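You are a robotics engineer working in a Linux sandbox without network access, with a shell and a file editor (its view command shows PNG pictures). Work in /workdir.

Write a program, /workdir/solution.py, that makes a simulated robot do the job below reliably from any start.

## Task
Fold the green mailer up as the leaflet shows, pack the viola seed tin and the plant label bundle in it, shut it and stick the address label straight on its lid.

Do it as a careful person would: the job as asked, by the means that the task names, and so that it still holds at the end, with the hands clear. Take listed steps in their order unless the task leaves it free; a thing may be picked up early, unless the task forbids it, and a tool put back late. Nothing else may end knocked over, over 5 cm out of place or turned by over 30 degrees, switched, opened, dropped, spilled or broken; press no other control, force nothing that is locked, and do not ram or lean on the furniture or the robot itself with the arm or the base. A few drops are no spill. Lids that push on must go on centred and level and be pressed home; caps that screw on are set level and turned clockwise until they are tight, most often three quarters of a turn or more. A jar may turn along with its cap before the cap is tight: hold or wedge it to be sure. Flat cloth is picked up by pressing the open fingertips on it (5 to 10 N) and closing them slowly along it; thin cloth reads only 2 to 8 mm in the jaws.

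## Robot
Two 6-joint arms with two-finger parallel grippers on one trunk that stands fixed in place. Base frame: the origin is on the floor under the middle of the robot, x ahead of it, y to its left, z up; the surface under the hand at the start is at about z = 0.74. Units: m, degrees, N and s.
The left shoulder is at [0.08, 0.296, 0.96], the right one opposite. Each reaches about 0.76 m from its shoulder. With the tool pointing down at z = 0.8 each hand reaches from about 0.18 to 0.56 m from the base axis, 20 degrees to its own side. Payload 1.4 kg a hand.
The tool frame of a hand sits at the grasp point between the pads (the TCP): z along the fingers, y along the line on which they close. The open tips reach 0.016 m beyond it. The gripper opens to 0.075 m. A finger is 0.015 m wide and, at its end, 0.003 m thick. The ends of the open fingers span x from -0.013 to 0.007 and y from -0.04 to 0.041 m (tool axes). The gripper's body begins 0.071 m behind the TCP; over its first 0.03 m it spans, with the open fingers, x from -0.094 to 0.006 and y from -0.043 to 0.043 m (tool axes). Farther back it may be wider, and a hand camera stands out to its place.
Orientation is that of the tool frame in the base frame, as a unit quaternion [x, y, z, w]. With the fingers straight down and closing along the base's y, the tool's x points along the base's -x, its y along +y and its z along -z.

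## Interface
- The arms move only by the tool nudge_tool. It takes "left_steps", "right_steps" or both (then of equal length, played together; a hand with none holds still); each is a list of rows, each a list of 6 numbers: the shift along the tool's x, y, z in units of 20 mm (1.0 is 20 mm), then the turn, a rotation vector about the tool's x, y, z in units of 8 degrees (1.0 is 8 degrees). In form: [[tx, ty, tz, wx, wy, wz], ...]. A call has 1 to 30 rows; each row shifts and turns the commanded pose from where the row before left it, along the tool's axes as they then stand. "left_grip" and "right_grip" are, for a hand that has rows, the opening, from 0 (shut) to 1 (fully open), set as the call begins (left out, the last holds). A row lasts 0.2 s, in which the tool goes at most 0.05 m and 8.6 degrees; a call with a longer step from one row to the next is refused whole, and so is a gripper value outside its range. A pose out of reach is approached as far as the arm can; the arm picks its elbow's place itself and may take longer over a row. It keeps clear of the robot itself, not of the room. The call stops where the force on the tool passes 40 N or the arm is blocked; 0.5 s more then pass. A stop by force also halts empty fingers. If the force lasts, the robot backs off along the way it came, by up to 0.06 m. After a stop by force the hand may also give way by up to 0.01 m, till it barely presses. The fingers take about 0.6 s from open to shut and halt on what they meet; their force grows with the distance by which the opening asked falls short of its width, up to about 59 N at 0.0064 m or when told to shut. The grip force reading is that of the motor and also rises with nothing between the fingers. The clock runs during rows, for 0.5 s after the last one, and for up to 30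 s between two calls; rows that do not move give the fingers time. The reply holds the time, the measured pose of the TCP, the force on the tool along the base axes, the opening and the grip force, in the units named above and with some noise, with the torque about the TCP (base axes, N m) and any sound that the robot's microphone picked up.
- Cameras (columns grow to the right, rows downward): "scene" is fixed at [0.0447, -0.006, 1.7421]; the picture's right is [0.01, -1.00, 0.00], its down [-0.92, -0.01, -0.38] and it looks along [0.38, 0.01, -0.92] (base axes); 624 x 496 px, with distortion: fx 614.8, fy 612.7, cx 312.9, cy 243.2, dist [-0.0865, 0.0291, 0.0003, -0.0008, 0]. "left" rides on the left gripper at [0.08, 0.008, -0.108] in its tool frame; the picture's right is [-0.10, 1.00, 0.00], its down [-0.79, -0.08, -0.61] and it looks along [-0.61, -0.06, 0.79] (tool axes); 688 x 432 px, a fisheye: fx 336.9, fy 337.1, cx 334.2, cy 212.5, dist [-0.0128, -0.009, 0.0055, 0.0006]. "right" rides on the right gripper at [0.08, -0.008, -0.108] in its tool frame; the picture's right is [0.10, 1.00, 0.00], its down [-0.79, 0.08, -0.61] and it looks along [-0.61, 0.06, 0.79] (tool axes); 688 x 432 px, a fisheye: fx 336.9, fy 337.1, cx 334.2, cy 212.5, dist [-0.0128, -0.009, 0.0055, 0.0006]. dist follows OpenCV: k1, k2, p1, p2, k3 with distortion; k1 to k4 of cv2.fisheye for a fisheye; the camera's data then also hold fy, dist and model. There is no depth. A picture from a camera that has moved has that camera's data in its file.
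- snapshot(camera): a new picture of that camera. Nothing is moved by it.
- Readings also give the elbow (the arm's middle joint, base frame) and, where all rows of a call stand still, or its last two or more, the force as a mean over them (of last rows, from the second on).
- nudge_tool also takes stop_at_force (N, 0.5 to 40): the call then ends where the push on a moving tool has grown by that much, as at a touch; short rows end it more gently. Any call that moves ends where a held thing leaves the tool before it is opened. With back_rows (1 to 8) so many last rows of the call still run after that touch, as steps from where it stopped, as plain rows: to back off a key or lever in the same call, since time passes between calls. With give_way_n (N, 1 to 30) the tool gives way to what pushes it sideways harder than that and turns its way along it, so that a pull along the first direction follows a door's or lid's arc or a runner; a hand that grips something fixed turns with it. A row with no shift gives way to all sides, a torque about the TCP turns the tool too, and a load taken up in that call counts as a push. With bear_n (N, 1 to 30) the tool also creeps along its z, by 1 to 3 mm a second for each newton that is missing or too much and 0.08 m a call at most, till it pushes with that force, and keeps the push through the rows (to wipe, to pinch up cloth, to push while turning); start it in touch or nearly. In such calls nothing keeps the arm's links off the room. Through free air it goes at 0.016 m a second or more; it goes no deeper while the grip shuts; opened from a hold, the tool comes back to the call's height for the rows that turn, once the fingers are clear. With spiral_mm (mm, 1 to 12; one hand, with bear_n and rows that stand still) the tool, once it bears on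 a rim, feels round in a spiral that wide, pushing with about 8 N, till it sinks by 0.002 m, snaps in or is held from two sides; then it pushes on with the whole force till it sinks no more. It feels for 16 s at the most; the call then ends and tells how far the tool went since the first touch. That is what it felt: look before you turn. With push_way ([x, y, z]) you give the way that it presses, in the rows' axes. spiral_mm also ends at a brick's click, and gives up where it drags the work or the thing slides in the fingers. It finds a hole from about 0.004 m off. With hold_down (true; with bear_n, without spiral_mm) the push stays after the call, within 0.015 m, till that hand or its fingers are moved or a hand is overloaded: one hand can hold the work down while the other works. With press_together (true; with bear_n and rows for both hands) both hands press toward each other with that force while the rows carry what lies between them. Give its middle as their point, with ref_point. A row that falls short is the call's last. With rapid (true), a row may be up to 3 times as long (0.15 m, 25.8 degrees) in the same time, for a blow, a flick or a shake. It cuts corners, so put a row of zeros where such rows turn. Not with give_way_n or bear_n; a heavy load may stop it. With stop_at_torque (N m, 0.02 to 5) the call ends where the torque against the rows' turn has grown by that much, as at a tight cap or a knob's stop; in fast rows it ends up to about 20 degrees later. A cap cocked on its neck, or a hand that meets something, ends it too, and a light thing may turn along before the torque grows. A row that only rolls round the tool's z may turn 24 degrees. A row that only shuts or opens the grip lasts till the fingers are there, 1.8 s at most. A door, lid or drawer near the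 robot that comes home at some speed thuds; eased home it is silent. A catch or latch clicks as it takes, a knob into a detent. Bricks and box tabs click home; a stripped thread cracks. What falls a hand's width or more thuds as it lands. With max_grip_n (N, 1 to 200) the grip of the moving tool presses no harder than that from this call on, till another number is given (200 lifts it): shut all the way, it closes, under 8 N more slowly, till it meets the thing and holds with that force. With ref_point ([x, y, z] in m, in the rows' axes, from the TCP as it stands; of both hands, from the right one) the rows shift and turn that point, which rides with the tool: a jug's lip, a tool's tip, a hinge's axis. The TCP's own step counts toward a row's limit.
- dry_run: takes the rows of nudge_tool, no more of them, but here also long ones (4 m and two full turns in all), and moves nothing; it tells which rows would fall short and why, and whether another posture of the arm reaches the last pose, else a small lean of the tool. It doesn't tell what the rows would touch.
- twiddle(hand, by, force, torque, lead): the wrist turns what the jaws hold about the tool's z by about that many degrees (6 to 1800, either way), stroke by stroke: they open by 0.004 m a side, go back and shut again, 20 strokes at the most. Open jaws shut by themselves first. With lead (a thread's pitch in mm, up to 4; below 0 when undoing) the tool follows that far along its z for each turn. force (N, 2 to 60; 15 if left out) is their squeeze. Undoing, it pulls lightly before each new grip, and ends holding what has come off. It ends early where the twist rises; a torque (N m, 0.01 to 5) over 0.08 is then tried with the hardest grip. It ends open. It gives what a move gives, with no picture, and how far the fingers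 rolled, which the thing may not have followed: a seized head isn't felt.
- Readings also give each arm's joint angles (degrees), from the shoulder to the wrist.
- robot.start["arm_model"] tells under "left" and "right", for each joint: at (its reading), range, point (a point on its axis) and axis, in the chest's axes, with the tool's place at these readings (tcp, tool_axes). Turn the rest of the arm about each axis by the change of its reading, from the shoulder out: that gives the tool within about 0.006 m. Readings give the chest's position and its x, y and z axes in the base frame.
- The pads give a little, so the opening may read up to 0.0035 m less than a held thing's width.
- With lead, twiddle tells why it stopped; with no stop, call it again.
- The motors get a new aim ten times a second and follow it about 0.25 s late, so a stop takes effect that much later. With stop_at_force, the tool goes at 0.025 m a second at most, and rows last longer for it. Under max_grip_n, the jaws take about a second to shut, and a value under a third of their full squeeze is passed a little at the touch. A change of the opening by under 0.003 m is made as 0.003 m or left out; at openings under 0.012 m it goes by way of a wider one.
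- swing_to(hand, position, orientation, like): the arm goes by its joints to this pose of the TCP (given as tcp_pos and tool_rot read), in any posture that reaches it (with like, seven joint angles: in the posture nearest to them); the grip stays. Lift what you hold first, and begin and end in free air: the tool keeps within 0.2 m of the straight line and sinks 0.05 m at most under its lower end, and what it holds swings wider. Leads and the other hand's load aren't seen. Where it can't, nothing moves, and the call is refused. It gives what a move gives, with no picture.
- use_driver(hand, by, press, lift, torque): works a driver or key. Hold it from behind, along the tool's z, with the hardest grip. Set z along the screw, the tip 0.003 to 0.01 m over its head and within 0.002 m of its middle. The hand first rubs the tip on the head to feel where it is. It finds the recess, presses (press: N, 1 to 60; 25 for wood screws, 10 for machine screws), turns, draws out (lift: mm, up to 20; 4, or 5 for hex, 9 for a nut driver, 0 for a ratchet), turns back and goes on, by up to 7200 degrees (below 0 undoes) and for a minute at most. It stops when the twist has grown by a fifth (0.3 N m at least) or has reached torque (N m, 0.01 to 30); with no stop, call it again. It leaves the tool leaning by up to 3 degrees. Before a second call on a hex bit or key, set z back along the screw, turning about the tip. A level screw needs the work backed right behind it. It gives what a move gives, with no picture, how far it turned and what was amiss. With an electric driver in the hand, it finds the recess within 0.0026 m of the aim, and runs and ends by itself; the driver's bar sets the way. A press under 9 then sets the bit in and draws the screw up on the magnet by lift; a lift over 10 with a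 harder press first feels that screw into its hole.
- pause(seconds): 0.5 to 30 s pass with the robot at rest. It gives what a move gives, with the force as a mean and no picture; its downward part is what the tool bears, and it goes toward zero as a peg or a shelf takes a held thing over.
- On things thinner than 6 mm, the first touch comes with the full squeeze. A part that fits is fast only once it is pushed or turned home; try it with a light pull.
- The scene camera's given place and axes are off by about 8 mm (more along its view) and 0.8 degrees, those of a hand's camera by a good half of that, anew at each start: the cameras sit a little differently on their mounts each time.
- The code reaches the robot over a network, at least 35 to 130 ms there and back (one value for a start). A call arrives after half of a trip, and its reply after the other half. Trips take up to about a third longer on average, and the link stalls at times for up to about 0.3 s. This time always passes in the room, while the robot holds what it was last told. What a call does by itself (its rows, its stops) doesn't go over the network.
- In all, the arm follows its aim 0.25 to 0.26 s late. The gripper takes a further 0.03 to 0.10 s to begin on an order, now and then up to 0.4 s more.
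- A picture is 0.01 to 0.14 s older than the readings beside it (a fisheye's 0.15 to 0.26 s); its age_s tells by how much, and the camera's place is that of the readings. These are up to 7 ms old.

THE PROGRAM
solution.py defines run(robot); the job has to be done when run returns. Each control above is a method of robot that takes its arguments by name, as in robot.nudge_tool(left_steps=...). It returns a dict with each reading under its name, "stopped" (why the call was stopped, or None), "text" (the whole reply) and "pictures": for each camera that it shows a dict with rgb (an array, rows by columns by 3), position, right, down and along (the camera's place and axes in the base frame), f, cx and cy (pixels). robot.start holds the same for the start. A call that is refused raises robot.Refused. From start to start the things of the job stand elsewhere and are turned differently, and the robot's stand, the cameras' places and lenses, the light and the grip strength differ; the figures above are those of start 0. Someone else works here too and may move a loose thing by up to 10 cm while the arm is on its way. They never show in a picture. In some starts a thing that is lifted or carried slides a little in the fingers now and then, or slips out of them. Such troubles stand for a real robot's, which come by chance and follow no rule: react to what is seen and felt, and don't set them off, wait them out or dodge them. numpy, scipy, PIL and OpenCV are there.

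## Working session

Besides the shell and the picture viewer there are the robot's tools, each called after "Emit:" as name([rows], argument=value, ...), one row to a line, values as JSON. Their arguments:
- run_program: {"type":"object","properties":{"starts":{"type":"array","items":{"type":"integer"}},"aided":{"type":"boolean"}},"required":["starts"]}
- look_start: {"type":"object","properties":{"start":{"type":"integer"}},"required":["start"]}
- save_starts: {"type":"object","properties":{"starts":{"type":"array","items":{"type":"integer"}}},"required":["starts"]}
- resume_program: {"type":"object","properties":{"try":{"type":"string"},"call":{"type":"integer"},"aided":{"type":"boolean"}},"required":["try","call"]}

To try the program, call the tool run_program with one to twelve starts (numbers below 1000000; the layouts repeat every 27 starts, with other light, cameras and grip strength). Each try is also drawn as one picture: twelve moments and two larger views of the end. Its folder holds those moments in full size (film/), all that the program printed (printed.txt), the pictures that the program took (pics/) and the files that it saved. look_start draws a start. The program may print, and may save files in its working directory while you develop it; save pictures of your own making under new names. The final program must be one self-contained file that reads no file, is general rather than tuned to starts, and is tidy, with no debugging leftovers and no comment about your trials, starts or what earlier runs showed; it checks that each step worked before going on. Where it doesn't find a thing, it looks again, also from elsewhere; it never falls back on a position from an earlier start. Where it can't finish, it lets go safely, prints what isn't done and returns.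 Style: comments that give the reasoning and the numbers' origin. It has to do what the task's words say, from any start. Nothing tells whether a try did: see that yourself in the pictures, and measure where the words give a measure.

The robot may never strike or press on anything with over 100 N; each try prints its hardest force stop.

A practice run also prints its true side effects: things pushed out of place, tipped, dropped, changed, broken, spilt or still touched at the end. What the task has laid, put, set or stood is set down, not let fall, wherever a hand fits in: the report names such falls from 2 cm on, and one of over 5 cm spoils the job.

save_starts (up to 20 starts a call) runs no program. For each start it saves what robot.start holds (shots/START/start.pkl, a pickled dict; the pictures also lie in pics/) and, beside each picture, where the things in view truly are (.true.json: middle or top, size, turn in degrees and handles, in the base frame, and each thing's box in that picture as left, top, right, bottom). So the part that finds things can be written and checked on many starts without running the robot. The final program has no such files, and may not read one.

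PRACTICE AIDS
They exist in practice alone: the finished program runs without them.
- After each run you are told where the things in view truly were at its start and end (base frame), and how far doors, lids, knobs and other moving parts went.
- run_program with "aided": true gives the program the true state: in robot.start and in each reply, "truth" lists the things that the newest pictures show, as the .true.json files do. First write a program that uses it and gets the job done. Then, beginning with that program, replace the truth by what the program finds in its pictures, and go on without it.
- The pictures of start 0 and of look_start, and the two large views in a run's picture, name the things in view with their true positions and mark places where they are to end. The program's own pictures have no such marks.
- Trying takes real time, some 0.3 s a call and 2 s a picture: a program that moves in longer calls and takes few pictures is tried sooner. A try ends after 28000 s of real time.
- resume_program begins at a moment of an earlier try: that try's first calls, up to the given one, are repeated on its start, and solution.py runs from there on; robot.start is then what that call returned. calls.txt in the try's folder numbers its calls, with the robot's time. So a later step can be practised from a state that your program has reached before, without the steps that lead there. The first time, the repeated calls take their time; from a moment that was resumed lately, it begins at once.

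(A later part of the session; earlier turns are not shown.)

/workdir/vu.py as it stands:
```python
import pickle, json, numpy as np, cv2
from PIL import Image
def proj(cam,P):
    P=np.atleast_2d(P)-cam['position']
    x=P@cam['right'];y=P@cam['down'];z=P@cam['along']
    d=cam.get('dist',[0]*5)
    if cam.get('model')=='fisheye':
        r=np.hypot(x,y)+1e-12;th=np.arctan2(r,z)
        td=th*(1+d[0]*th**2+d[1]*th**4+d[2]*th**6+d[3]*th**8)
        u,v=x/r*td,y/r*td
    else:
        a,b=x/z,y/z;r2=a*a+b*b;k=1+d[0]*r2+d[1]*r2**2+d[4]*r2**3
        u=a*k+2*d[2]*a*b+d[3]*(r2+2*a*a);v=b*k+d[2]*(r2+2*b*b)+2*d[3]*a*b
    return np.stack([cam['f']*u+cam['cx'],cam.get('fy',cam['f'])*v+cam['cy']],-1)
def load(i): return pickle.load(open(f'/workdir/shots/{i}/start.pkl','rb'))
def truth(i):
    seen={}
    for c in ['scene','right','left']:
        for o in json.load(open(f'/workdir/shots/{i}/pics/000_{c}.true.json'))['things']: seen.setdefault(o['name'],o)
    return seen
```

View /workdir/v/a.png

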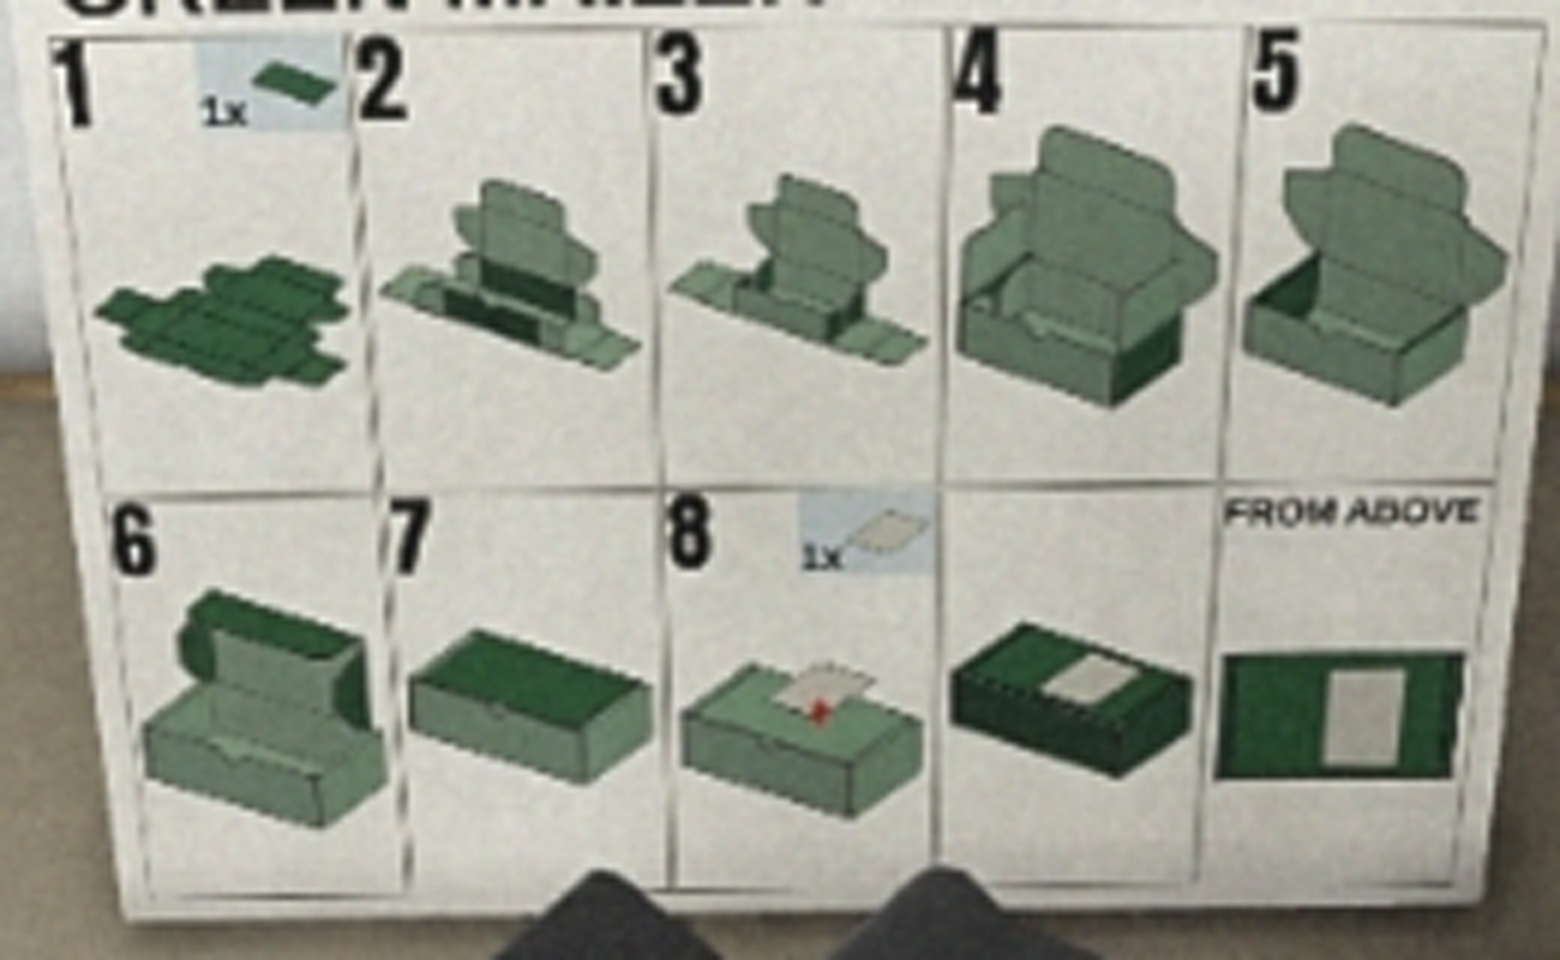

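```bash
cd /workdir; mkdir -p exp; cat > exp/e1.py <<'E'
import numpy as np, json, pickle, os, sys
from scipy.spatial.transform import Rotation as Rot
def show(r,tag=''):
    print(tag, r['text'] if tag.startswith('*') else {k:r[k] for k in ['clock','left_tcp_pos','left_tool_rot','right_tcp_pos','right_tool_rot','stopped']}, list(r.get('pictures',{})))
def run(robot):
    print(os.getcwd(), os.listdir('.'), sys.version, os.path.exists('/workdir/vu.py'))
    print([a for a in dir(robot) if not a.startswith('_')])
    s=robot.start
    print(s.keys())
    r=robot.nudge_tool(left_steps=[[0,1,-0.5,0,0,0]]*8,right_steps=[[0,-2,-0.5,0,0,0]]*8)
    show(r,'*a'); print(r.keys())
    r=robot.snapshot(camera='scene'); show(r,'*b')
    for t in r['truth']: print(t)
    for i in range(3):
        r=robot.nudge_tool(left_steps=[[0,0,0,0,0,0]],right_steps=[[0,0,0,0,0,0]]); show(r,'still')
    print(robot.dry_run(left_steps=[[-20,0,0,0,0,0]])['text'])
    r=robot.swing_to(hand='right',position=[0.40,-0.05,0.95],orientation=list((Rot.from_euler('y',-25,degrees=True)*Rot.from_quat([0,1,0,0])).as_quat())); show(r,'*sw')
    r=robot.snapshot(camera='right')
    r=robot.swing_to(hand='right',position=[0.35,0.03,0.88],orientation=list((Rot.from_euler('y',10,degrees=True)*Rot.from_quat([0,1,0,0])).as_quat())); show(r,'sw')
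    r=robot.snapshot(camera='right')
    for t in r['truth']: print(t)
    r=robot.swing_to(hand='right',position=[0.42,-0.25,0.87],orientation=[0,1,0,0]); show(r,'sw')
    r=robot.snapshot(camera='right')
    for t in r['truth']: 
        if 'mailer' not in t['name']: print(t)
E
cp exp/e1.py solution.py
```

```text
(no output)
```

Emit:
run_program(starts=[0], aided=true)

```text
start 0: the program ran to its end; ended at 9 s after 12 calls; force stops 0; side effects: none; picture: runs/003_start0/film.png
truly, at the start (base frame, m): green mailer middle [0.262, 0.03, 0.741], turned -84.0 degrees; viola seed tin middle [0.348, 0.322, 0.748], turned -77.0 degrees; green mailer inside top [0.266, 0.03, 0.743], turned -84.0 degrees; plant label bundle middle [0.457, 0.369, 0.748], turned -151.0 degrees; address label middle [0.477, -0.25, 0.815], turned -65.0 degrees; green mailer right outer wall middle [0.276, -0.094, 0.741], turned to -0.0 degrees (shut 90.0, open 0.0); green mailer right back ear middle [0.357, -0.074, 0.741], turned to 0.0 degrees (shut 90.0, open 0.0); green mailer back wall middle [0.346, 0.039, 0.741], turned to -0.0 degrees (shut 90.0, open 0.0); green mailer right wall top middle [0.279, -0.127, 0.741], turned to 0.0 degrees (shut 90.0, open 0.0); green mailer left back ear middle [0.332, 0.151, 0.741], turned to 0.0 degrees (shut 90.0, open 0.0); green mailer right front ear middle [0.192, -0.092, 0.741], turned to -0.0 degrees (shut 90.0, open 0.0); green mailer front wall middle [0.179, 0.02, 0.741], turned to 0.0 degrees (shut 90.0, open 0.0); green mailer left lid wing middle [0.417, 0.151, 0.741], turned to 0.0 degrees (shut 90.0, open 0.0); green mailer left inner wall middle [0.242, 0.22, 0.741], turned to 0.0 degrees (shut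 90.0, open 0.0); green mailer right inner wall middle [0.283, -0.16, 0.741], turned to 0.0 degrees (shut 90.0, open 0.0); green mailer left wall top middle [0.245, 0.186, 0.741], turned to 0.0 degrees (shut 90.0, open 0.0)
truly, at the end (base frame, m): green mailer middle [0.262, 0.03, 0.741], turned -84.0 degrees; viola seed tin middle [0.348, 0.322, 0.748], turned -77.0 degrees; green mailer inside top [0.266, 0.03, 0.743], turned -84.0 degrees; plant label bundle middle [0.457, 0.369, 0.748], turned -151.0 degrees; address label middle [0.477, -0.25, 0.815], turned -65.0 degrees; label feeder middle [0.513, -0.233, 0.777], turned -65.0 degrees; green mailer right inner wall middle [0.283, -0.16, 0.741], turned to 0.0 degrees (shut 90.0, open 0.0); green mailer right wall top middle [0.279, -0.127, 0.741], turned to 0.0 degrees (shut 90.0, open 0.0); green mailer right back ear middle [0.357, -0.074, 0.741], turned to 0.0 degrees (shut 90.0, open 0.0); green mailer right lid wing middle [0.439, -0.056, 0.741], turned to 0.0 degrees (shut 90.0, open 0.0); green mailer right outer wall middle [0.276, -0.094, 0.741], turned to -0.0 degrees (shut 90.0, open 0.0); green mailer right front ear middle [0.192, -0.092, 0.741], turned to -0.0 degrees (shut 90.0, open 0.0); blue blotter middle [0.393, 0.535, 0.751], turned -89.0 degrees; cover card middle [0.308, 0.535, 0.751], turned -89.0 degrees; batten rest middle [0.356, 0.535, 0.744], turned -90.0 degrees; green mailer back wall middle [0.346, 0.039, 0.741], turned to -0.0 degrees (shut 90.0, open 0.0)
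truly, parts that move: green mailer right outer wall turns from 90 (shut) to 0 (open) degrees: -0 at the start, -0 to -0 on the way, -0 at the end; green mailer right back ear turns from 90 (shut) to 0 (open) degrees: 0 at the start, 0 to 0 on the way, 0 at the end; green mailer back wall turns from 90 (shut) to 0 (open) degrees: -0 at the start, -0 to -0 on the way, -0 at the end; green mailer right wall top turns from 90 (shut) to 0 (open) degrees: 0 at the start, 0 to 0 on the way, 0 at the end; green mailer left back ear turns from 90 (shut) to 0 (open) degrees: 0 at the start, 0 to 0 on the way, 0 at the end; green mailer right front ear turns from 90 (shut) to 0 (open) degrees: -0 at the start, -0 to -0 on the way, -0 at the end; green mailer front wall turns from 90 (shut) to 0 (open) degrees: 0 at the start, 0 to 0 on the way, 0 at the end; green mailer left lid wing turns from 90 (shut) to 0 (open) degrees: 0 at the start, 0 to 0 on the way, 0 at the end
0.0], 'pivot': [0.337, 0.128, 0.741], 'now': 0.0, 'shut_open': [90.0, 0.0]}
{'name': 'green mailer right outer wall', 'centre': [0.276, -0.094, 0.741], 'moves': 'turns', 'axis': [-0.99, -0.11, 0.0], 'pivot': [0.272, -0.063, 0.741], 'now': -0.0, 'shut_open': [90.0, 0.0]}
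{'name': 'green mailer left lid wing', 'centre': [0.417, 0.151, 0.741], 'handles': [[0.425, 0.174, 0.741]], 'moves': 'turns', 'axis': [0.99, 0.11, 0.0], 'pivot': [0.417, 0.129, 0.741], 'now': 0.0, 'shut_open': [90.0, 0.0]}
{'name': 'green mailer tuck flap', 'centre': [0.506, 0.056, 0.741], 'handles': [[0.525, 0.058, 0.741]], 'moves': 'turns', 'axis': [0.11, -0.99, 0.0], 'pivot': [0.479, 0.053, 0.741], 'now': -0.0, 'shut_open': [90.0, 0.0]}
{'name': 'green mailer right wall top', 'centre': [0.279, -0.127, 0.741], 'moves': 'turns', 'axis': [-0.99, -0.11, 0.0], 'pivot': [0.279, -0.124, 0.741], 'now': 0.0, 'shut_open': [90.0, 0.0]}
{'name': 'green mailer left outer wall', 'centre': [0.249, 0.153, 0.741], 'moves': 'turns', 'axis': [0.99, 0.11, 0.0], 'pivot': [0.252, 0.122, 0.741], 'now': -0.0, 'shut_open': [90.0, 0.0]}
{'name': 'green mailer front wall', 'centre': [0.179, 0.02, 0.741], 'moves': 'turns', 'axis': [-0.11, 0.99, 0.0], 'pivot': [0.209, 0.024, 0.741], 'now': 0.0, 'shut_open': [90.0, 0.0]}
sw {'clock': 8.8, 'left_tcp_pos': [0.3602, 0.3714, 1.0228], 'left_tool_rot': [0.0, 1.0, 0.004, 0.007], 'right_tcp_pos': [0.4198, -0.2505, 0.8661], 'right_tool_rot': [0.004, 1.0, 0.001, -0.01], 'stopped': None} []
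{'name': 'viola seed tin', 'centre': [0.348, 0.322, 0.748], 'size': [0.085, 0.055, 0.017], 'yaw': -77.0, 'tilt': 0, 'foot_top_z': [0.74, 0.757]}
{'name': 'plant label bundle', 'centre': [0.457, 0.369, 0.748], 'size': [0.12, 0.022, 0.016], 'yaw': -151.0, 'tilt': 0, 'foot_top_z': [0.74, 0.756]}
{'name': 'address label', 'centre': [0.477, -0.25, 0.815], 'size': [0.06, 0.085, 0.0], 'yaw': -65.0, 'tilt': 0, 'foot_top_z': [0.814, 0.816]}
{'name': 'label feeder', 'centre': [0.513, -0.233, 0.777], 'size': [0.12, 0.118, 0.075], 'yaw': -65.0, 'tilt': 0, 'foot_top_z': [0.74, 0.815]}
{'name': 'blue blotter', 'centre': [0.393, 0.535, 0.751], 'size': [0.176, 0.054, 0.004], 'yaw': -89.0, 'tilt': 0, 'foot_top_z': [0.749, 0.753]}
{'name': 'cover card', 'centre': [0.308, 0.535, 0.751], 'size': [0.176, 0.054, 0.004], 'yaw': -89.0, 'tilt': 0, 'foot_top_z': [0.749, 0.753]}
{'name': 'batten rest', 'centre': [0.356, 0.535, 0.744], 'size': [0.108, 0.34, 0.009], 'yaw': -90.0, 'tilt': 0, 'foot_top_z': [0.74, 0.749]}
```

```bash
cd /workdir; ls -R runs/003_start0 | head -60; cat runs/003_start0/calls.txt; head -c 9000 runs/003_start0/printed.txt | cut -c1-400
```

```text
runs/003_start0:
calls.txt
film
film.png
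pics
printed.txt
solution.py

runs/003_start0/film:
00_0s.png
01_0s.png
02_2s.png
03_2s.png
04_2s.png
05_2s.png
06_7s.png
07_7s.png
08_7s.png
09_7s.png
10_9s.png
11_9s.png

runs/003_start0/pics:
000_left.json
000_left.png
000_right.json
000_right.png
000_scene.json
000_scene.png
002_scene.json
002_scene.png
008_right.json
008_right.png
011_right.json
011_right.png
013_right.json
013_right.png
1 2.0 s nudge_tool
2 2.1 s snapshot
3 2.9 s nudge_tool
4 3.7 s nudge_tool
5 4.5 s nudge_tool
6 4.6 s dry_run
7 5.9 s swing_to
8 6.0 s snapshot
9 7.3 s swing_to
10 7.4 s snapshot
11 8.8 s swing_to
12 8.9 s snapshot
/workdir/runs/003_start0 ['.link', 'solution.py', 'printed.txt', 'pics'] 3.13.15 (main, Aug  5 2026, 12:25:43) [GCC 15.3.0] True
['Refused', 'start']
dict_keys(['stopped', 'text', 'clock', 'left_tcp_pos', 'left_tool_rot', 'left_force', 'left_wrist_torque', 'left_finger_gap', 'left_grip_force', 'left_joint angles', 'left_elbow', 'right_tcp_pos', 'right_tool_rot', 'right_force', 'right_wrist_torque', 'right_finger_gap', 'right_grip_force', 'right_joint angles', 'right_elbow', 'chest position', 'chest axes', 'truth', 'pictures', 'arm_model'])
*a clock: 2.0
left_tcp_pos: [0.3599, 0.3713, 1.0226]
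left_tool_rot: [0.0, 1.0, 0.004, 0.007]
left_force: [-1.8, -1.0, -1.1]
left_wrist_torque: [-0.03, 0.0, 0.03]
left_finger_gap: 0.075
left_grip_force: 0.1
left_joint angles: [-11.6, 17.8, 0.0, 73.9, 87.4, 90.3, -11.6]
left_elbow: [0.1589, 0.3201, 1.2109]
left hand out of reach, approached as far as the arm can: row 7 (row 7: joint 4 at its end (1 is at the shoulder); short by 0.008 m and 0.0 degrees)
right_tcp_pos: [0.2766, -0.3039, 1.0199]
right_tool_rot: [0.0, 1.0, -0.003, 0.003]
right_force: [-0.8, 0.4, 0.1]
right_wrist_torque: [-0.01, -0.05, -0.02]
right_finger_gap: 0.075
right_grip_force: 0.0
right_joint angles: [-0.7, -2.2, 0.0, 97.6, 84.3, 90.3, -0.7]
right_elbow: [0.0701, -0.3, 1.224]
left joints allow a turn about the tool's z of: [110.0, -130.0]
right joints allow a turn about the tool's z of: [130.0, -120.0]
chest position: [0.0001, -0.0002, 0.9602]
chest axes: [[1.0, 0.0, 0.0], [0.0, 1.0, 0.0], [0.0, 0.0, 1.0]] []
dict_keys(['stopped', 'text', 'clock', 'left_tcp_pos', 'left_tool_rot', 'left_force', 'left_wrist_torque', 'left_finger_gap', 'left_grip_force', 'left_joint angles', 'left_elbow', 'left hand out of reach, approached as far as the arm can', 'right_tcp_pos', 'right_tool_rot', 'right_force', 'right_wrist_torque', 'right_finger_gap', 'right_grip_force', 'right_joint angles', 'right_elbow', "left joint
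*b taken ['scene']
{'name': 'green mailer', 'centre': [0.262, 0.03, 0.741], 'size': [0.186, 0.107, 0.003], 'yaw': -84.0, 'tilt': 0, 'foot_top_z': [0.74, 0.743]}
{'name': 'viola seed tin', 'centre': [0.348, 0.322, 0.748], 'size': [0.085, 0.055, 0.017], 'yaw': -77.0, 'tilt': 0, 'foot_top_z': [0.74, 0.757]}
{'name': 'green mailer inside', 'top': [0.266, 0.03, 0.743], 'size': [0.142, 0.08], 'yaw': -84.0}
{'name': 'plant label bundle', 'centre': [0.457, 0.369, 0.748], 'size': [0.12, 0.022, 0.016], 'yaw': -151.0, 'tilt': 0, 'foot_top_z': [0.74, 0.756]}
{'name': 'address label', 'centre': [0.477, -0.25, 0.815], 'size': [0.06, 0.085, 0.0], 'yaw': -65.0, 'tilt': 0, 'foot_top_z': [0.814, 0.816]}
{'name': 'green mailer right inner wall', 'centre': [0.283, -0.16, 0.741], 'handles': [[0.285, -0.183, 0.741]], 'moves': 'turns', 'axis': [-0.99, -0.11, 0.0], 'pivot': [0.28, -0.131, 0.741], 'now': 0.0, 'shut_open': [90.0, 0.0]}
{'name': 'blue blotter', 'centre': [0.393, 0.535, 0.751], 'size': [0.176, 0.054, 0.004], 'yaw': -89.0, 'tilt': 0, 'foot_top_z': [0.749, 0.753]}
{'name': 'cover card', 'centre': [0.308, 0.535, 0.751], 'size': [0.176, 0.054, 0.004], 'yaw': -89.0, 'tilt': 0, 'foot_top_z': [0.749, 0.753]}
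{'name': 'batten rest', 'centre': [0.356, 0.535, 0.744], 'size': [0.108, 0.34, 0.009], 'yaw': -90.0, 'tilt': 0, 'foot_top_z': [0.74, 0.749]}
{'name': 'green mailer right wall top', 'centre': [0.279, -0.127, 0.741], 'moves': 'turns', 'axis': [-0.99, -0.11, 0.0], 'pivot': [0.279, -0.124, 0.741], 'now': 0.0, 'shut_open': [90.0, 0.0]}
{'name': 'cover card', 'centre': [0.478, 0.535, 0.751], 'size': [0.176, 0.054, 0.004], 'yaw': -91.0, 'tilt': 0, 'foot_top_z': [0.749, 0.753]}
{'name': 'green mailer left inner wall', 'centre': [0.242, 0.22, 0.741], 'handles': [[0.239, 0.242, 0.741]], 'moves': 'turns', 'axis': [0.99, 0.11, 0.0], 'pivot': [0.245, 0.19, 0.741], 'now': 0.0, 'shut_open': [90.0, 0.0]}
{'name': 'pink blotter', 'centre': [0.223, 0.535, 0.751], 'size': [0.176, 0.054, 0.004], 'yaw': -91.0, 'tilt': 0, 'foot_top_z': [0.749, 0.753]}
{'name': 'green mailer right outer wall', 'centre': [0.276, -0.094, 0.741], 'moves': 'turns', 'axis': [-0.99, -0.11, 0.0], 'pivot': [0.272, -0.063, 0.741], 'now': -0.0, 'shut_open': [90.0, 0.0]}
{'name': 'label feeder', 'centre': [0.513, -0.233, 0.777], 'size': [0.12, 0.118, 0.075], 'yaw': -65.0, 'tilt': 0, 'foot_top_z': [0.74, 0.815]}
{'name': 'green mailer left wall top', 'centre': [0.245, 0.186, 0.741], 'moves': 'turns', 'axis': [0.99, 0.11, 0.0], 'pivot': [0.246, 0.183, 0.741], 'now': 0.0, 'shut_open': [90.0, 0.0]}
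still {'clock': 2.9, 'left_tcp_pos': [0.36, 0.3713, 1.0226], 'left_tool_rot': [0.0, 1.0, 0.004, 0.007], 'right_tcp_pos': [0.2768, -0.304, 1.0199], 'right_tool_rot': [0.0, 1.0, -0.003, 0.003], 'stopped': None} []
still {'clock': 3.7, 'left_tcp_pos': [0.36, 0.3714, 1.0226], 'left_tool_rot': [0.0, 1.0, 0.004, 0.007], 'right_tcp_pos': [0.2769, -0.304, 1.02], 'right_tool_rot': [0.0, 1.0, -0.003, 0.003], 'stopped': None} []
still {'clock': 4.5, 'left_tcp_pos': [0.36, 0.3714, 1.0227], 'left_tool_rot': [0.0, 1.0, 0.004, 0.007], 'right_tcp_pos': [0.2769, -0.304, 1.02], 'right_tool_rot': [0.0, 1.0, -0.003, 0.004], 'stopped': None} []
left hand would fall short: row 1 (row 1: joint 4 at its end (1 is at the shoulder); short by 0.391 m and 0.0 degrees; no clear posture reaches the last pose from here)
*sw clock: 5.9
left_tcp_pos: [0.36, 0.3716, 1.0227]
left_tool_rot: [0.0, 1.0, 0.004, 0.007]
left_force: [-1.9, -0.3, -1.1]
left_wrist_torque: [-0.01, -0.05, 0.06]
left_finger_gap: 0.075
left_grip_force: 0.1
left_joint angles: [-11.6, 17.8, 0.0, 73.9, 87.3, 90.3, -11.6]
left_elbow: [0.1589, 0.3201, 1.2109]
right_tcp_pos: [0.3958, -0.0505, 0.9531]
right_tool_rot: [-0.005, 0.977, 0.003, 0.214]
right_force: [-0.9, -1.1, -0.3]
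right_wrist_torque: [-0.04, 0.03, -0.03]
right_finger_gap: 0.075
right_grip_force: 0.0
right_joint angles: [39.1, 21.7, 0.0, 85.1, 53.3, 105.0, 35.9]
right_elbow: [0.1509, -0.2258, 1.2051]
chest position: [0.0001, -0.0001, 0.9602]
chest axes: [[1.0, 0.0001, 0.0], [-0.0001, 1.0, 0.0], [0.0, 0.0, 1.0]] []
sw {'clock': 7.3, 'left_tcp_pos': [0.3601, 0.3716, 1.0227], 'left_tool_rot': [0.0, 1.0, 0.004, 0.007], 'right_tcp_pos': [0.3537, 0.0286, 0.8817], 'right_tool_rot': [-0.003, 0.997, 0.005, -0.077], 'stopped': None} []
{'name': 'green mailer', 'centre': [0.262, 0.03, 0.741], 'size': [0.186, 0.107, 0.003], 'yaw': -84.0, 'tilt': 0, 'foot_top_z': [0.74, 0.743]}
{'name': 'viola seed tin', 'centre': [0.348, 0.322, 0.748], 'size': [0.085, 0.055, 0.017], 'yaw': -77.0, 'tilt': 0, 'foot_top_z': [0.74, 0.757]}
{'name': 'green mailer inside', 'top': [0.266, 0.03, 0.743], 'size': [0.142, 0.08], 'yaw': -84.0}
{'name': 'plant label bundle', 'centre': [0.457, 0.369, 0.748], 'size': [0.12, 0.022, 0.016], 'yaw': -151.0, 'tilt': 0, 'foot_top_z': [0.74, 0.756]}
{'name': 'address label', 'centre': [0.477, -0.25, 0.815], 'size': [0.06, 0.085, 0.0], 'yaw': -65.0, 'tilt': 0, 'foot_top_z': [0.814, 0.816]}
{'name': 'green mailer back wall', 'centre': [0.346, 0.039, 0.741], 'moves': 'turns', 'axis': [0.11, -0.99, 0.0], 'pivot': [0.315, 0.035, 0.741], 'now': -0.0, 'shut_open': [90.0, 0.0]}
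{'name': 'green mailer lid', 'centre': [0.428, 0.047, 0.741], 'moves': 'turns', 'axis': [0.11, -0.99, 0.0], 'pivot': [0.376, 0.042, 0.741], 'now': -0.0, 'shut_open': [90.0, 0.0]}
{'name': 'green mailer right back ear', 'centre': [0.357, -0.074, 0.741], 'handles': [[0.355, -0.093, 0.741]], 'moves': 'turns', 'axis': [-0.99, -0.11, 0.0], 'pivot': [0.356, -0.051, 0.741], 'now': 0.0, 'shut_open': [90.0, 0.0]}
{'name': 'green mailer right lid wing', 'centre': [0.439, -0.056, 0.741], 'handles': [[0.452, -0.077, 0.741]], 'moves': 'turns', 'axis': [-0.99, -0.11, 0.0], 'pivot': [0.435, -0.034, 0.741], 'now': 0.0, 'shut_open': [90.0, 0.0]}
{'name': 'green mailer left back ear', 'centre': [0.332, 0.151, 0.741], 'handles': [[0.326, 0.169, 0.741]], 'moves': 'turns', 'axis': [0.99, 0.11, 0.0], 'pivot': [0.337, 0.128, 0.741], 'now': 0.0, 'shut_open': [90.0, 0.0]}
{'name': 'green mailer right outer wall', 'centre': [0.276, -0.094, 0.741], 'moves': 'turns', 'axis': [-0.99, -0.11, 0.0], 'pivot': [0.272, -0.063, 0.741], 'now': -0.0, 'shut_open': [90.0, 0.0]}
{'name': 'green mailer left lid wing', 'centre': [0.417, 0.151, 0.741], 'handles': [[0.425, 0.174, 0.741]], 'moves': 'turns', 'axis': [0.99, 0.11, 0.0], 'pivot': [0.417, 0.129, 0.741], 'now': 0.0, 'shut_open': [90.0, 0.0]}
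{'name': 'green mailer tuck flap', 'centre': [0.506, 0.056, 0.741], 'handles': [[0.525, 0.058, 0.741]], 'moves': 'turns', 'axis': [0.11, -0.99, 0.0], 'pivot': [0.479, 0.053, 0.741], 'now': -0.0, 'shut_open': [90.0, 0.0]}
{'name': 'green mailer right wall top', 'centre': [0.279, -0.127, 0.741], 'moves': 'turns', 'axis': [-0.99, -0.11, 0.0], 'pivot': [0.279, -0.124, 0.741], 'now': 0.0, 'shut_open': [90.0, 0.0]}
{'name': 'green mailer left outer wall', '
```

```bash
cd /workdir; cat > mont.py <<'E'
import sys, cv2, numpy as np
# mont.py out cols width files...
out,cols,w=sys.argv[1],int(sys.argv[2]),int(sys.argv[3])
ims=[]
for f in sys.argv[4:]:
    im=cv2.imread(f); s=w/im.shape[1]
    im=cv2.resize(im,(w,int(im.shape[0]*s)),interpolation=cv2.INTER_AREA if s<1 else cv2.INTER_CUBIC)
    cv2.putText(im,'/'.join(f.split('/')[-1:])[:-4],(3,14),cv2.FONT_HERSHEY_SIMPLEX,0.5,(0,255,255),1); ims.append(im)
h=max(i.shape[0] for i in ims)
ims=[np.vstack([i,np.zeros((h-i.shape[0],w,3),np.uint8)]) for i in ims]
while len(ims)%cols: ims.append(np.zeros((h,w,3),np.uint8))
cv2.imwrite(out,np.vstack([np.hstack(ims[i:i+cols]) for i in range(0,len(ims),cols)]))
E
python3 mont.py v/a.png 2 900 runs/003_start0/pics/{002_scene,008_right,011_right,013_right}.png
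```

```text
(no output)
```

View /workdir/v/a.png

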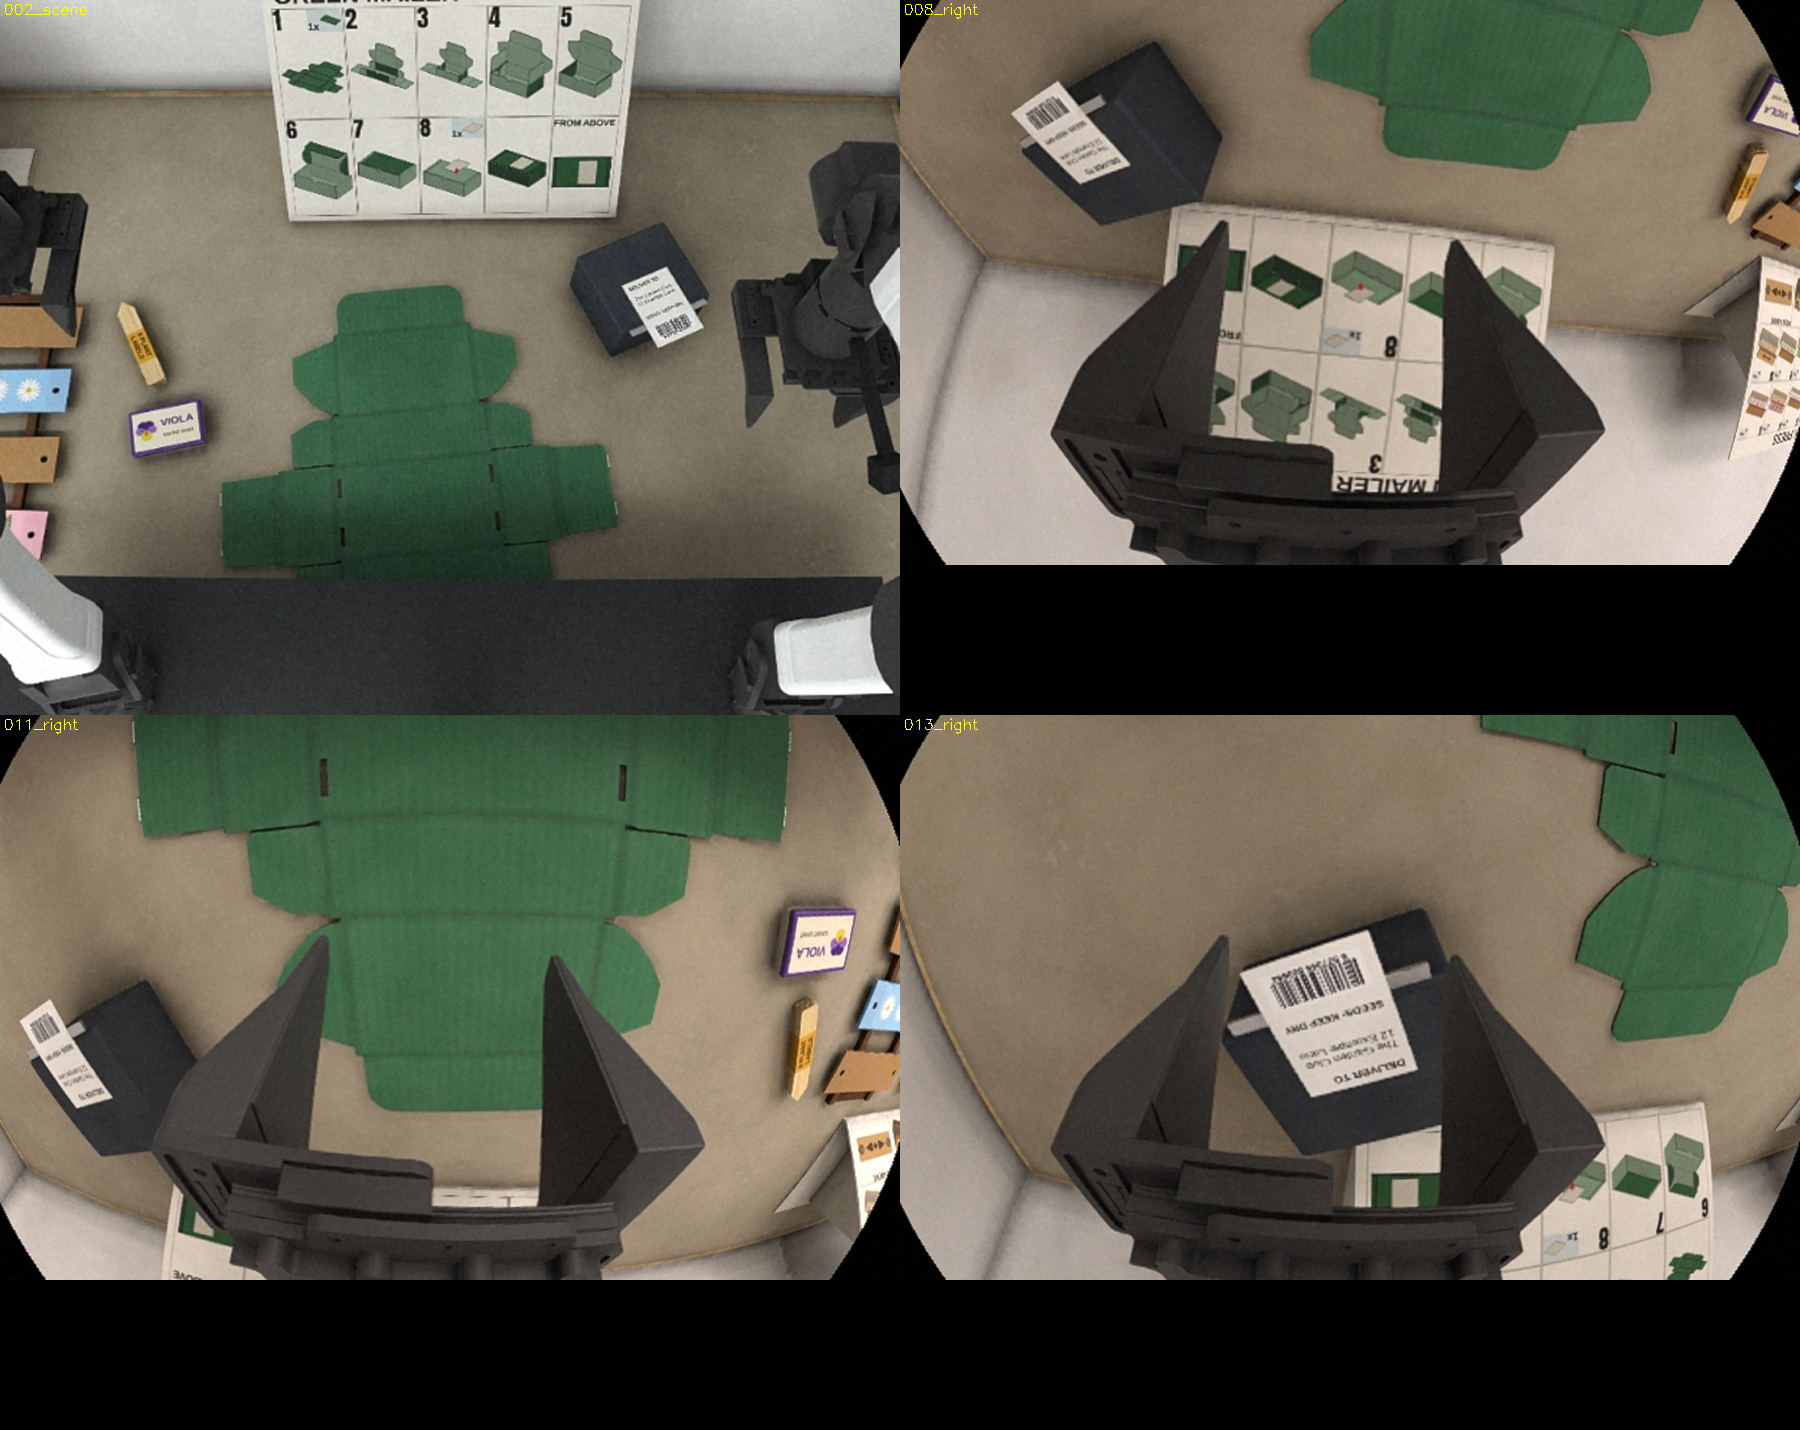

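View /workdir/runs/003_start0/film.png

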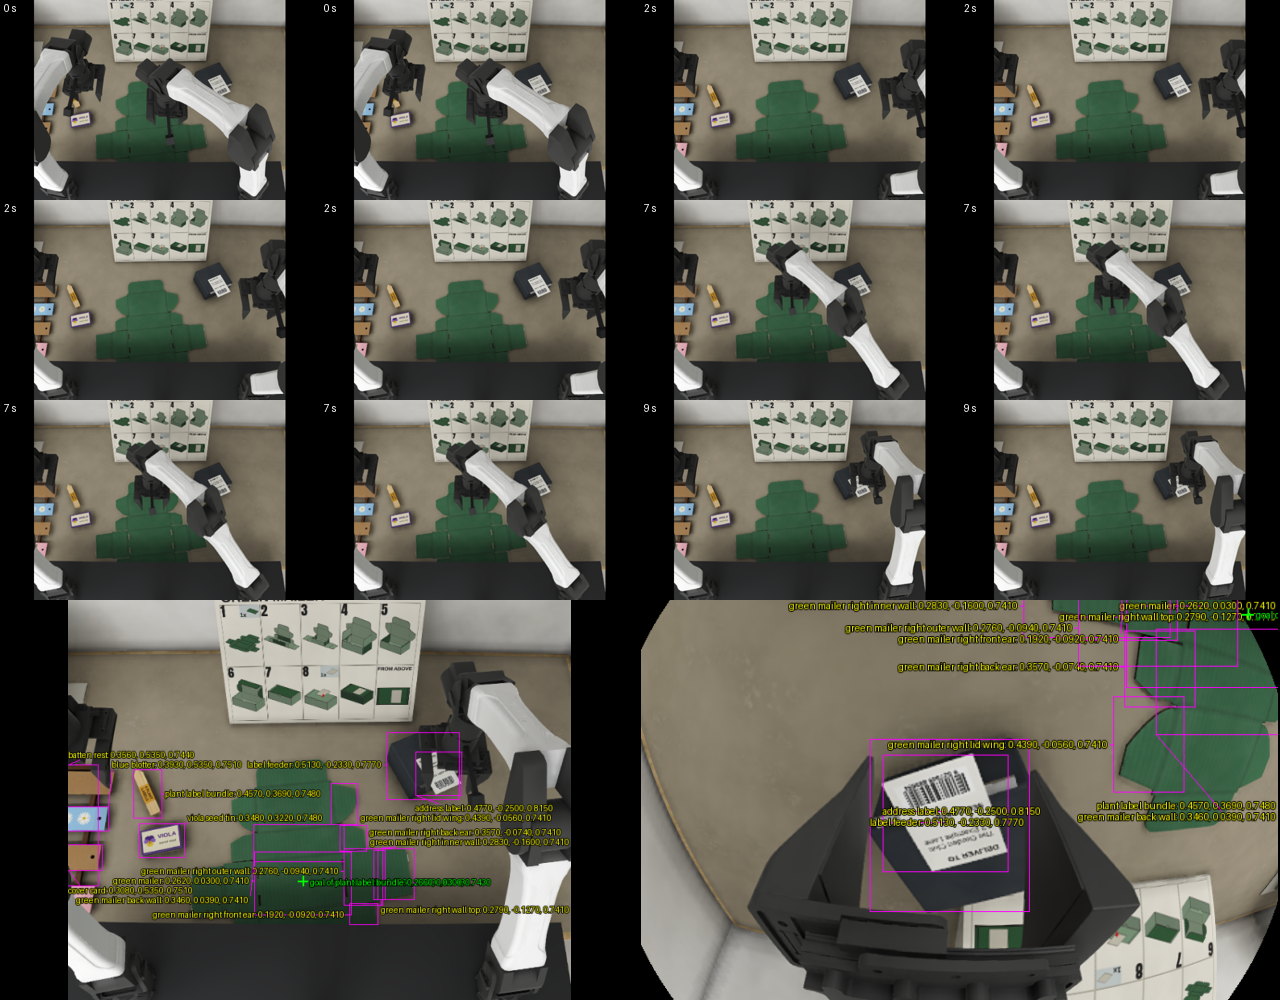

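```bash
cd /workdir; python3 - <<'E'
from vu import *
from collections import defaultdict
import ast
D=defaultdict(list)
def add(T):
    m=T.get('green mailer')
    if not m: return
    # refine yaw from far parts
    c=np.array(m['centre'][:2]); a=np.radians(m['yaw']+90)
    l,r=T.get('green mailer left inner wall'),T.get('green mailer right inner wall')
    if l and r:
        d=np.array(l['centre'][:2])-r['centre'][:2]; a=np.arctan2(-d[0],d[1])
    R=np.array([[np.cos(a),np.sin(a)],[-np.sin(a),np.cos(a)]])
    for n,o in T.items():
        if 'mailer' in n:
            for k in ['centre','pivot','top']:
                if k in o: D[n,k].append(R@(np.array(o[k][:2])-c))
            if 'handles' in o: D[n,'h'].append(R@(np.array(o['handles'][0][:2])-c))
for i in range(27): add(truth(i))
T={}
for l in open('runs/003_start0/printed.txt'):
    if l.startswith("{'name'"):
        o=ast.literal_eval(l); T[o['name']]=o
add(T)
for k in sorted(D): print(k[0][13:],k[1],len(D[k]),np.round(1000*np.mean(D[k],0),1))
# rectified top view from scene camera
c=json.load(open('runs/003_start0/pics/002_scene.json')); c={k:(np.array(v) if isinstance(v,list) else v) for k,v in c.items()}
E
python3 - <<'E'
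import sys; sys.path.insert(0,'/workdir')
from vu import *
for i in range(27):
    T=truth(i)
    if 'label feeder' in T: print(i,T['label feeder'],T['address label']['centre'])
E
```

```text
 centre 28 [0. 0.]
back wall centre 16 [84.3 -0.1]
back wall pivot 16 [53.5 -0. ]
front wall centre 27 [-83.7   0. ]
front wall pivot 27 [-53.4   0. ]
inside top 28 [ 4.  -0.1]
left back ear centre 19 [ 82.7 113.3]
left back ear h 19 [ 78.8 131.2]
left back ear pivot 19 [84.7 89.9]
left front ear centre 20 [-82.4 113.5]
left front ear h 20 [-78.6 131.5]
left front ear pivot 20 [-84.6  90. ]
left inner wall centre 27 [  0.2 191.1]
left inner wall h 27 [2.000e-01 2.134e+02]
left inner wall pivot 27 [  0.3 161.2]
left lid wing centre 13 [166.9 103.9]
left lid wing h 13 [177.5 125.6]
left lid wing pivot 13 [164.9  81.8]
left outer wall centre 25 [1.00e-01 1.24e+02]
left outer wall pivot 25 [ 0.1 93.4]
left wall top centre 28 [1.000e-01 1.578e+02]
left wall top pivot 28 [1.000e-01 1.543e+02]
lid centre 2 [ 1.665e+02 -1.000e-01]
lid pivot 2 [114.2  -0. ]
right back ear centre 20 [  82.7 -113.4]
right back ear h 20 [  78.8 -131.6]
right back ear pivot 20 [ 84.6 -90. ]
right front ear centre 27 [ -82.6 -113.4]
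right front ear h 27 [ -78.8 -131.2]
right front ear pivot 27 [-84.7 -89.9]
right inner wall centre 25 [ 1.000e-01 -1.912e+02]
right inner wall h 25 [ 1.000e-01 -2.135e+02]
right inner wall pivot 25 [ 1.000e-01 -1.612e+02]
right lid wing centre 4 [ 166.7 -104.3]
right lid wing h 4 [ 177.2 -126.2]
right lid wing pivot 4 [164.8 -81.5]
right outer wall centre 28 [ 1.00e-01 -1.24e+02]
right outer wall pivot 28 [ -0.  -93.3]
right wall top centre 28 [  -0.  -157.8]
right wall top pivot 28 [  -0.  -154.3]
tuck flap centre 1 [245.4  -0.3]
tuck flap h 1 [264.5  -0.4]
tuck flap pivot 1 [218.2  -0.4]
4 {'name': 'label feeder', 'centre': [0.417, -0.456, 0.777], 'size': [0.12, 0.118, 0.075], 'yaw': -118.0, 'tilt': 0, 'foot_top_z': [0.74, 0.815], 'box': [437, 274, 515, 350]} [0.381, -0.437, 0.815]
```

```bash
cd /workdir; cat > lib0.py <<'E'
import numpy as np, pickle, os, cv2, json
from scipy.spatial.transform import Rotation as Rot
A=np.array
def unit(v): v=A(v,float); return v/np.linalg.norm(v)
def rv(v): return Rot.from_rotvec(v).as_matrix()
def rotd(axis,deg): return rv(unit(axis)*np.radians(deg))
def logR(R): return Rot.from_matrix(R).as_rotvec()
DOWN=np.diag([-1.,1,-1])
def frame(z,y=None,x=None):
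    z=unit(z)
    if y is not None:
        y=A(y,float); y=unit(y-z*(y@z)); x=np.cross(y,z)
    else:
        x=A(x,float); x=unit(x-z*(x@z)); y=np.cross(z,x)
    return np.stack([x,y,z],1)
JJ=[0,1,3,4,5,6]
class Kin:
    def __init__(s,m,chest=(0,0,0.9602)):
        s.q0=np.radians(A(m['at']))[JJ]; s.lim=np.radians(A(m['range']))[JJ]
        s.pt=A(m['point'])[JJ]+A(chest); s.ax=A([unit(a) for a in A(m['axis'])[JJ]])
        s.p0=A(m['tcp'])+A(chest); s.R0=Rot.from_matrix(A(m['tool_axes']).T).as_matrix()
    def fk(s,q,jac=False):
        R=np.eye(3);t=np.zeros(3);P=[];W=[]
        for i in range(6):
            P.append(R@s.pt[i]+t);W.append(R@s.ax[i])
            a=s.ax[i];th=q[i]-s.q0[i]
            K=A([[0,-a[2],a[1]],[a[2],0,-a[0]],[-a[1],a[0],0]])
            Ri=np.eye(3)+np.sin(th)*K+(1-np.cos(th))*K@K
            t=t+R@(s.pt[i]-Ri@s.pt[i]);R=R@Ri
        p=R@s.p0+t;Rt=R@s.R0
        if not jac: return p,Rt
        P=A(P);W=A(W)
        return p,Rt,np.vstack([np.cross(W,p-P).T,W.T]),P
    def ik(s,p,R,q=None,it=60,margin=0.0):
        q=A(s.q0 if q is None else q,float)
        lo=s.lim[:,0]+margin;hi=s.lim[:,1]-margin
        for _ in range(it):
            pp,RR,J,_P=s.fk(q,True)
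            e=np.r_[p-pp,0.2*logR(R@RR.T)]
            if np.abs(e).max()<1e-5: break
            J=J.copy();J[3:]*=0.2
            dq=np.linalg.solve(J.T@J+1e-5*np.eye(6),J.T@e)
            dq*=min(1,0.4/np.abs(dq).max())
            q=np.clip(q+dq,lo,hi)
        return q,np.linalg.norm(e)
def project(cam,P):
    P=np.atleast_2d(P)-cam['position']
    x=P@cam['right'];y=P@cam['down'];z=P@cam['along']
    d=cam.get('dist',[0]*5)
    if cam.get('model')=='fisheye':
        r=np.hypot(x,y)+1e-12;th=np.arctan2(r,z)
        td=th*(1+d[0]*th**2+d[1]*th**4+d[2]*th**6+d[3]*th**8)
        u,v=x/r*td,y/r*td
    else:
        a,b=x/z,y/z;r2=a*a+b*b;k=1+d[0]*r2+d[1]*r2**2+d[4]*r2**3
        u=a*k+2*d[2]*a*b+d[3]*(r2+2*a*a);v=b*k+d[2]*(r2+2*b*b)+2*d[3]*a*b
    return np.stack([cam['f']*u+cam['cx'],cam.get('fy',cam['f'])*v+cam['cy']],-1)
class Bot:
    def __init__(s,robot):
        s.robot=robot; s.r=robot.start; s.n=0; s.logs=[]; s.T={}
        s.cmd={h:s.pose(h) for h in ('left','right')}
        s.f=open('log.txt','w'); s.upd(robot.start)
    def say(s,*a): print(*a,file=s.f,flush=True)
    def upd(s,r):
        for t in r.get('truth',[]): s.T[t['name']]=t
    def pose(s,h): return A(s.r[h+'_tcp_pos']),Rot.from_quat(s.r[h+'_tool_rot']).as_matrix()
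    def call(s,name,**k):
        r=getattr(s.robot,name)(**k); s.n+=1; s.upd(r)
        if 'left_tcp_pos' in r: s.r=r
        s.logs.append((name,k,r,dict(s.cmd),s.r)); return r
    def snap(s,c): return s.call('snapshot',camera=c)['pictures'][c]
    def swing(s,h,p,R):
        s.cmd[h]=(A(p,float),R)
        return s.call('swing_to',hand=h,position=[float(x) for x in p],orientation=Rot.from_matrix(R).as_quat().tolist())
    def rows(s,h,path,step=0.03,deg=8):
        p,R=s.cmd[h];out=[]
        for p1,R1 in path:
            w=logR(R.T@R1);n=max(1,int(np.ceil(max(np.linalg.norm(p1-p)/step,np.degrees(np.linalg.norm(w))/deg)-1e-9)))
            d=(p1-p)/n
            for i in range(n):
                out.append(np.r_[R.T@d/0.02,np.degrees(w/n)/8].tolist());R=R@rv(w/n)
            p,R=A(p1,float),R1
        s.cmd[h]=(p,R);return out
    def go(s,h,path,grip=None,step=0.03,deg=8,still=0,**k):
        rows=s.rows(h,path,step,deg)+[[0]*6]*still
        for i in range(0,len(rows),30):
            kk=dict(k);kk[h+'_steps']=rows[i:i+30]
            if grip is not None: kk[h+'_grip']=grip
            r=s.call('nudge_tool',**kk)
            if r['stopped']: break
        return r
    def rep(s,h,tag=''):
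        p,R=s.pose(h);c,C=s.cmd[h]
        s.say(s.n,tag,h,'p',np.round(p*1000,1),'p-cmd',np.round((p-c)*1000,1),'rot',np.round(np.degrees(logR(R@C.T)),1),'F',s.r[h+'_force'],'gap',s.r[h+'_finger_gap'],s.r['stopped'] or '')
    def dump(s): pickle.dump(s.logs,open('logs.pkl','wb'))
E
cat > exp/e2.py <<'E'
import sys; sys.path.insert(0,'/workdir')
from lib0 import *
def run(robot):
    b=Bot(robot)
    b.swing('left',[0.3,0.4,0.95],DOWN); b.rep('left')
    h='right'
    b.swing(h,[0.3,-0.05,0.9],DOWN); b.rep(h)
    for d in ([0,0,1],[0,0,-1],[1,0,0],[-1,0,0],[0,1,0],[0,-1,0]):
        for i in range(6):
            b.go(h,[(b.cmd[h][0]+0.002*A(d),DOWN)]); b.rep(h,str(d))
    for h,sg in (('right',-1),('left',1)):
        for p,R in [([0.40,0.03,0.93],DOWN),([0.30,0.03,0.93],DOWN),([0.33,0.03,0.85],DOWN),([0.42,0.03,0.85],DOWN),([0.26,0.03,0.85],DOWN),([0.30,-0.12,0.85],DOWN),([0.26,0.18,0.85],DOWN),
                ([0.33,0.03,0.88],rotd([0,0,1],-sg*60)@DOWN),([0.33,0.03,0.88],rotd([0,0,1],-sg*120)@DOWN),([0.33,0.03,0.88],rotd([0,0,1],sg*40)@DOWN),([0.3,0.03+sg*0.1,0.85],rotd([0,0,1],-sg*90)@rotd([0,1,0],-40)@DOWN)]:
            try: b.swing(h,p,R); b.rep(h); b.snap(h)
            except robot.Refused as e: b.say('refused',e)
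        b.swing(h,[0.3,0.4*sg,0.95],DOWN)
    b.snap('scene')
    b.dump()
E
cp exp/e2.py solution.py
```

```text
(no output)
```

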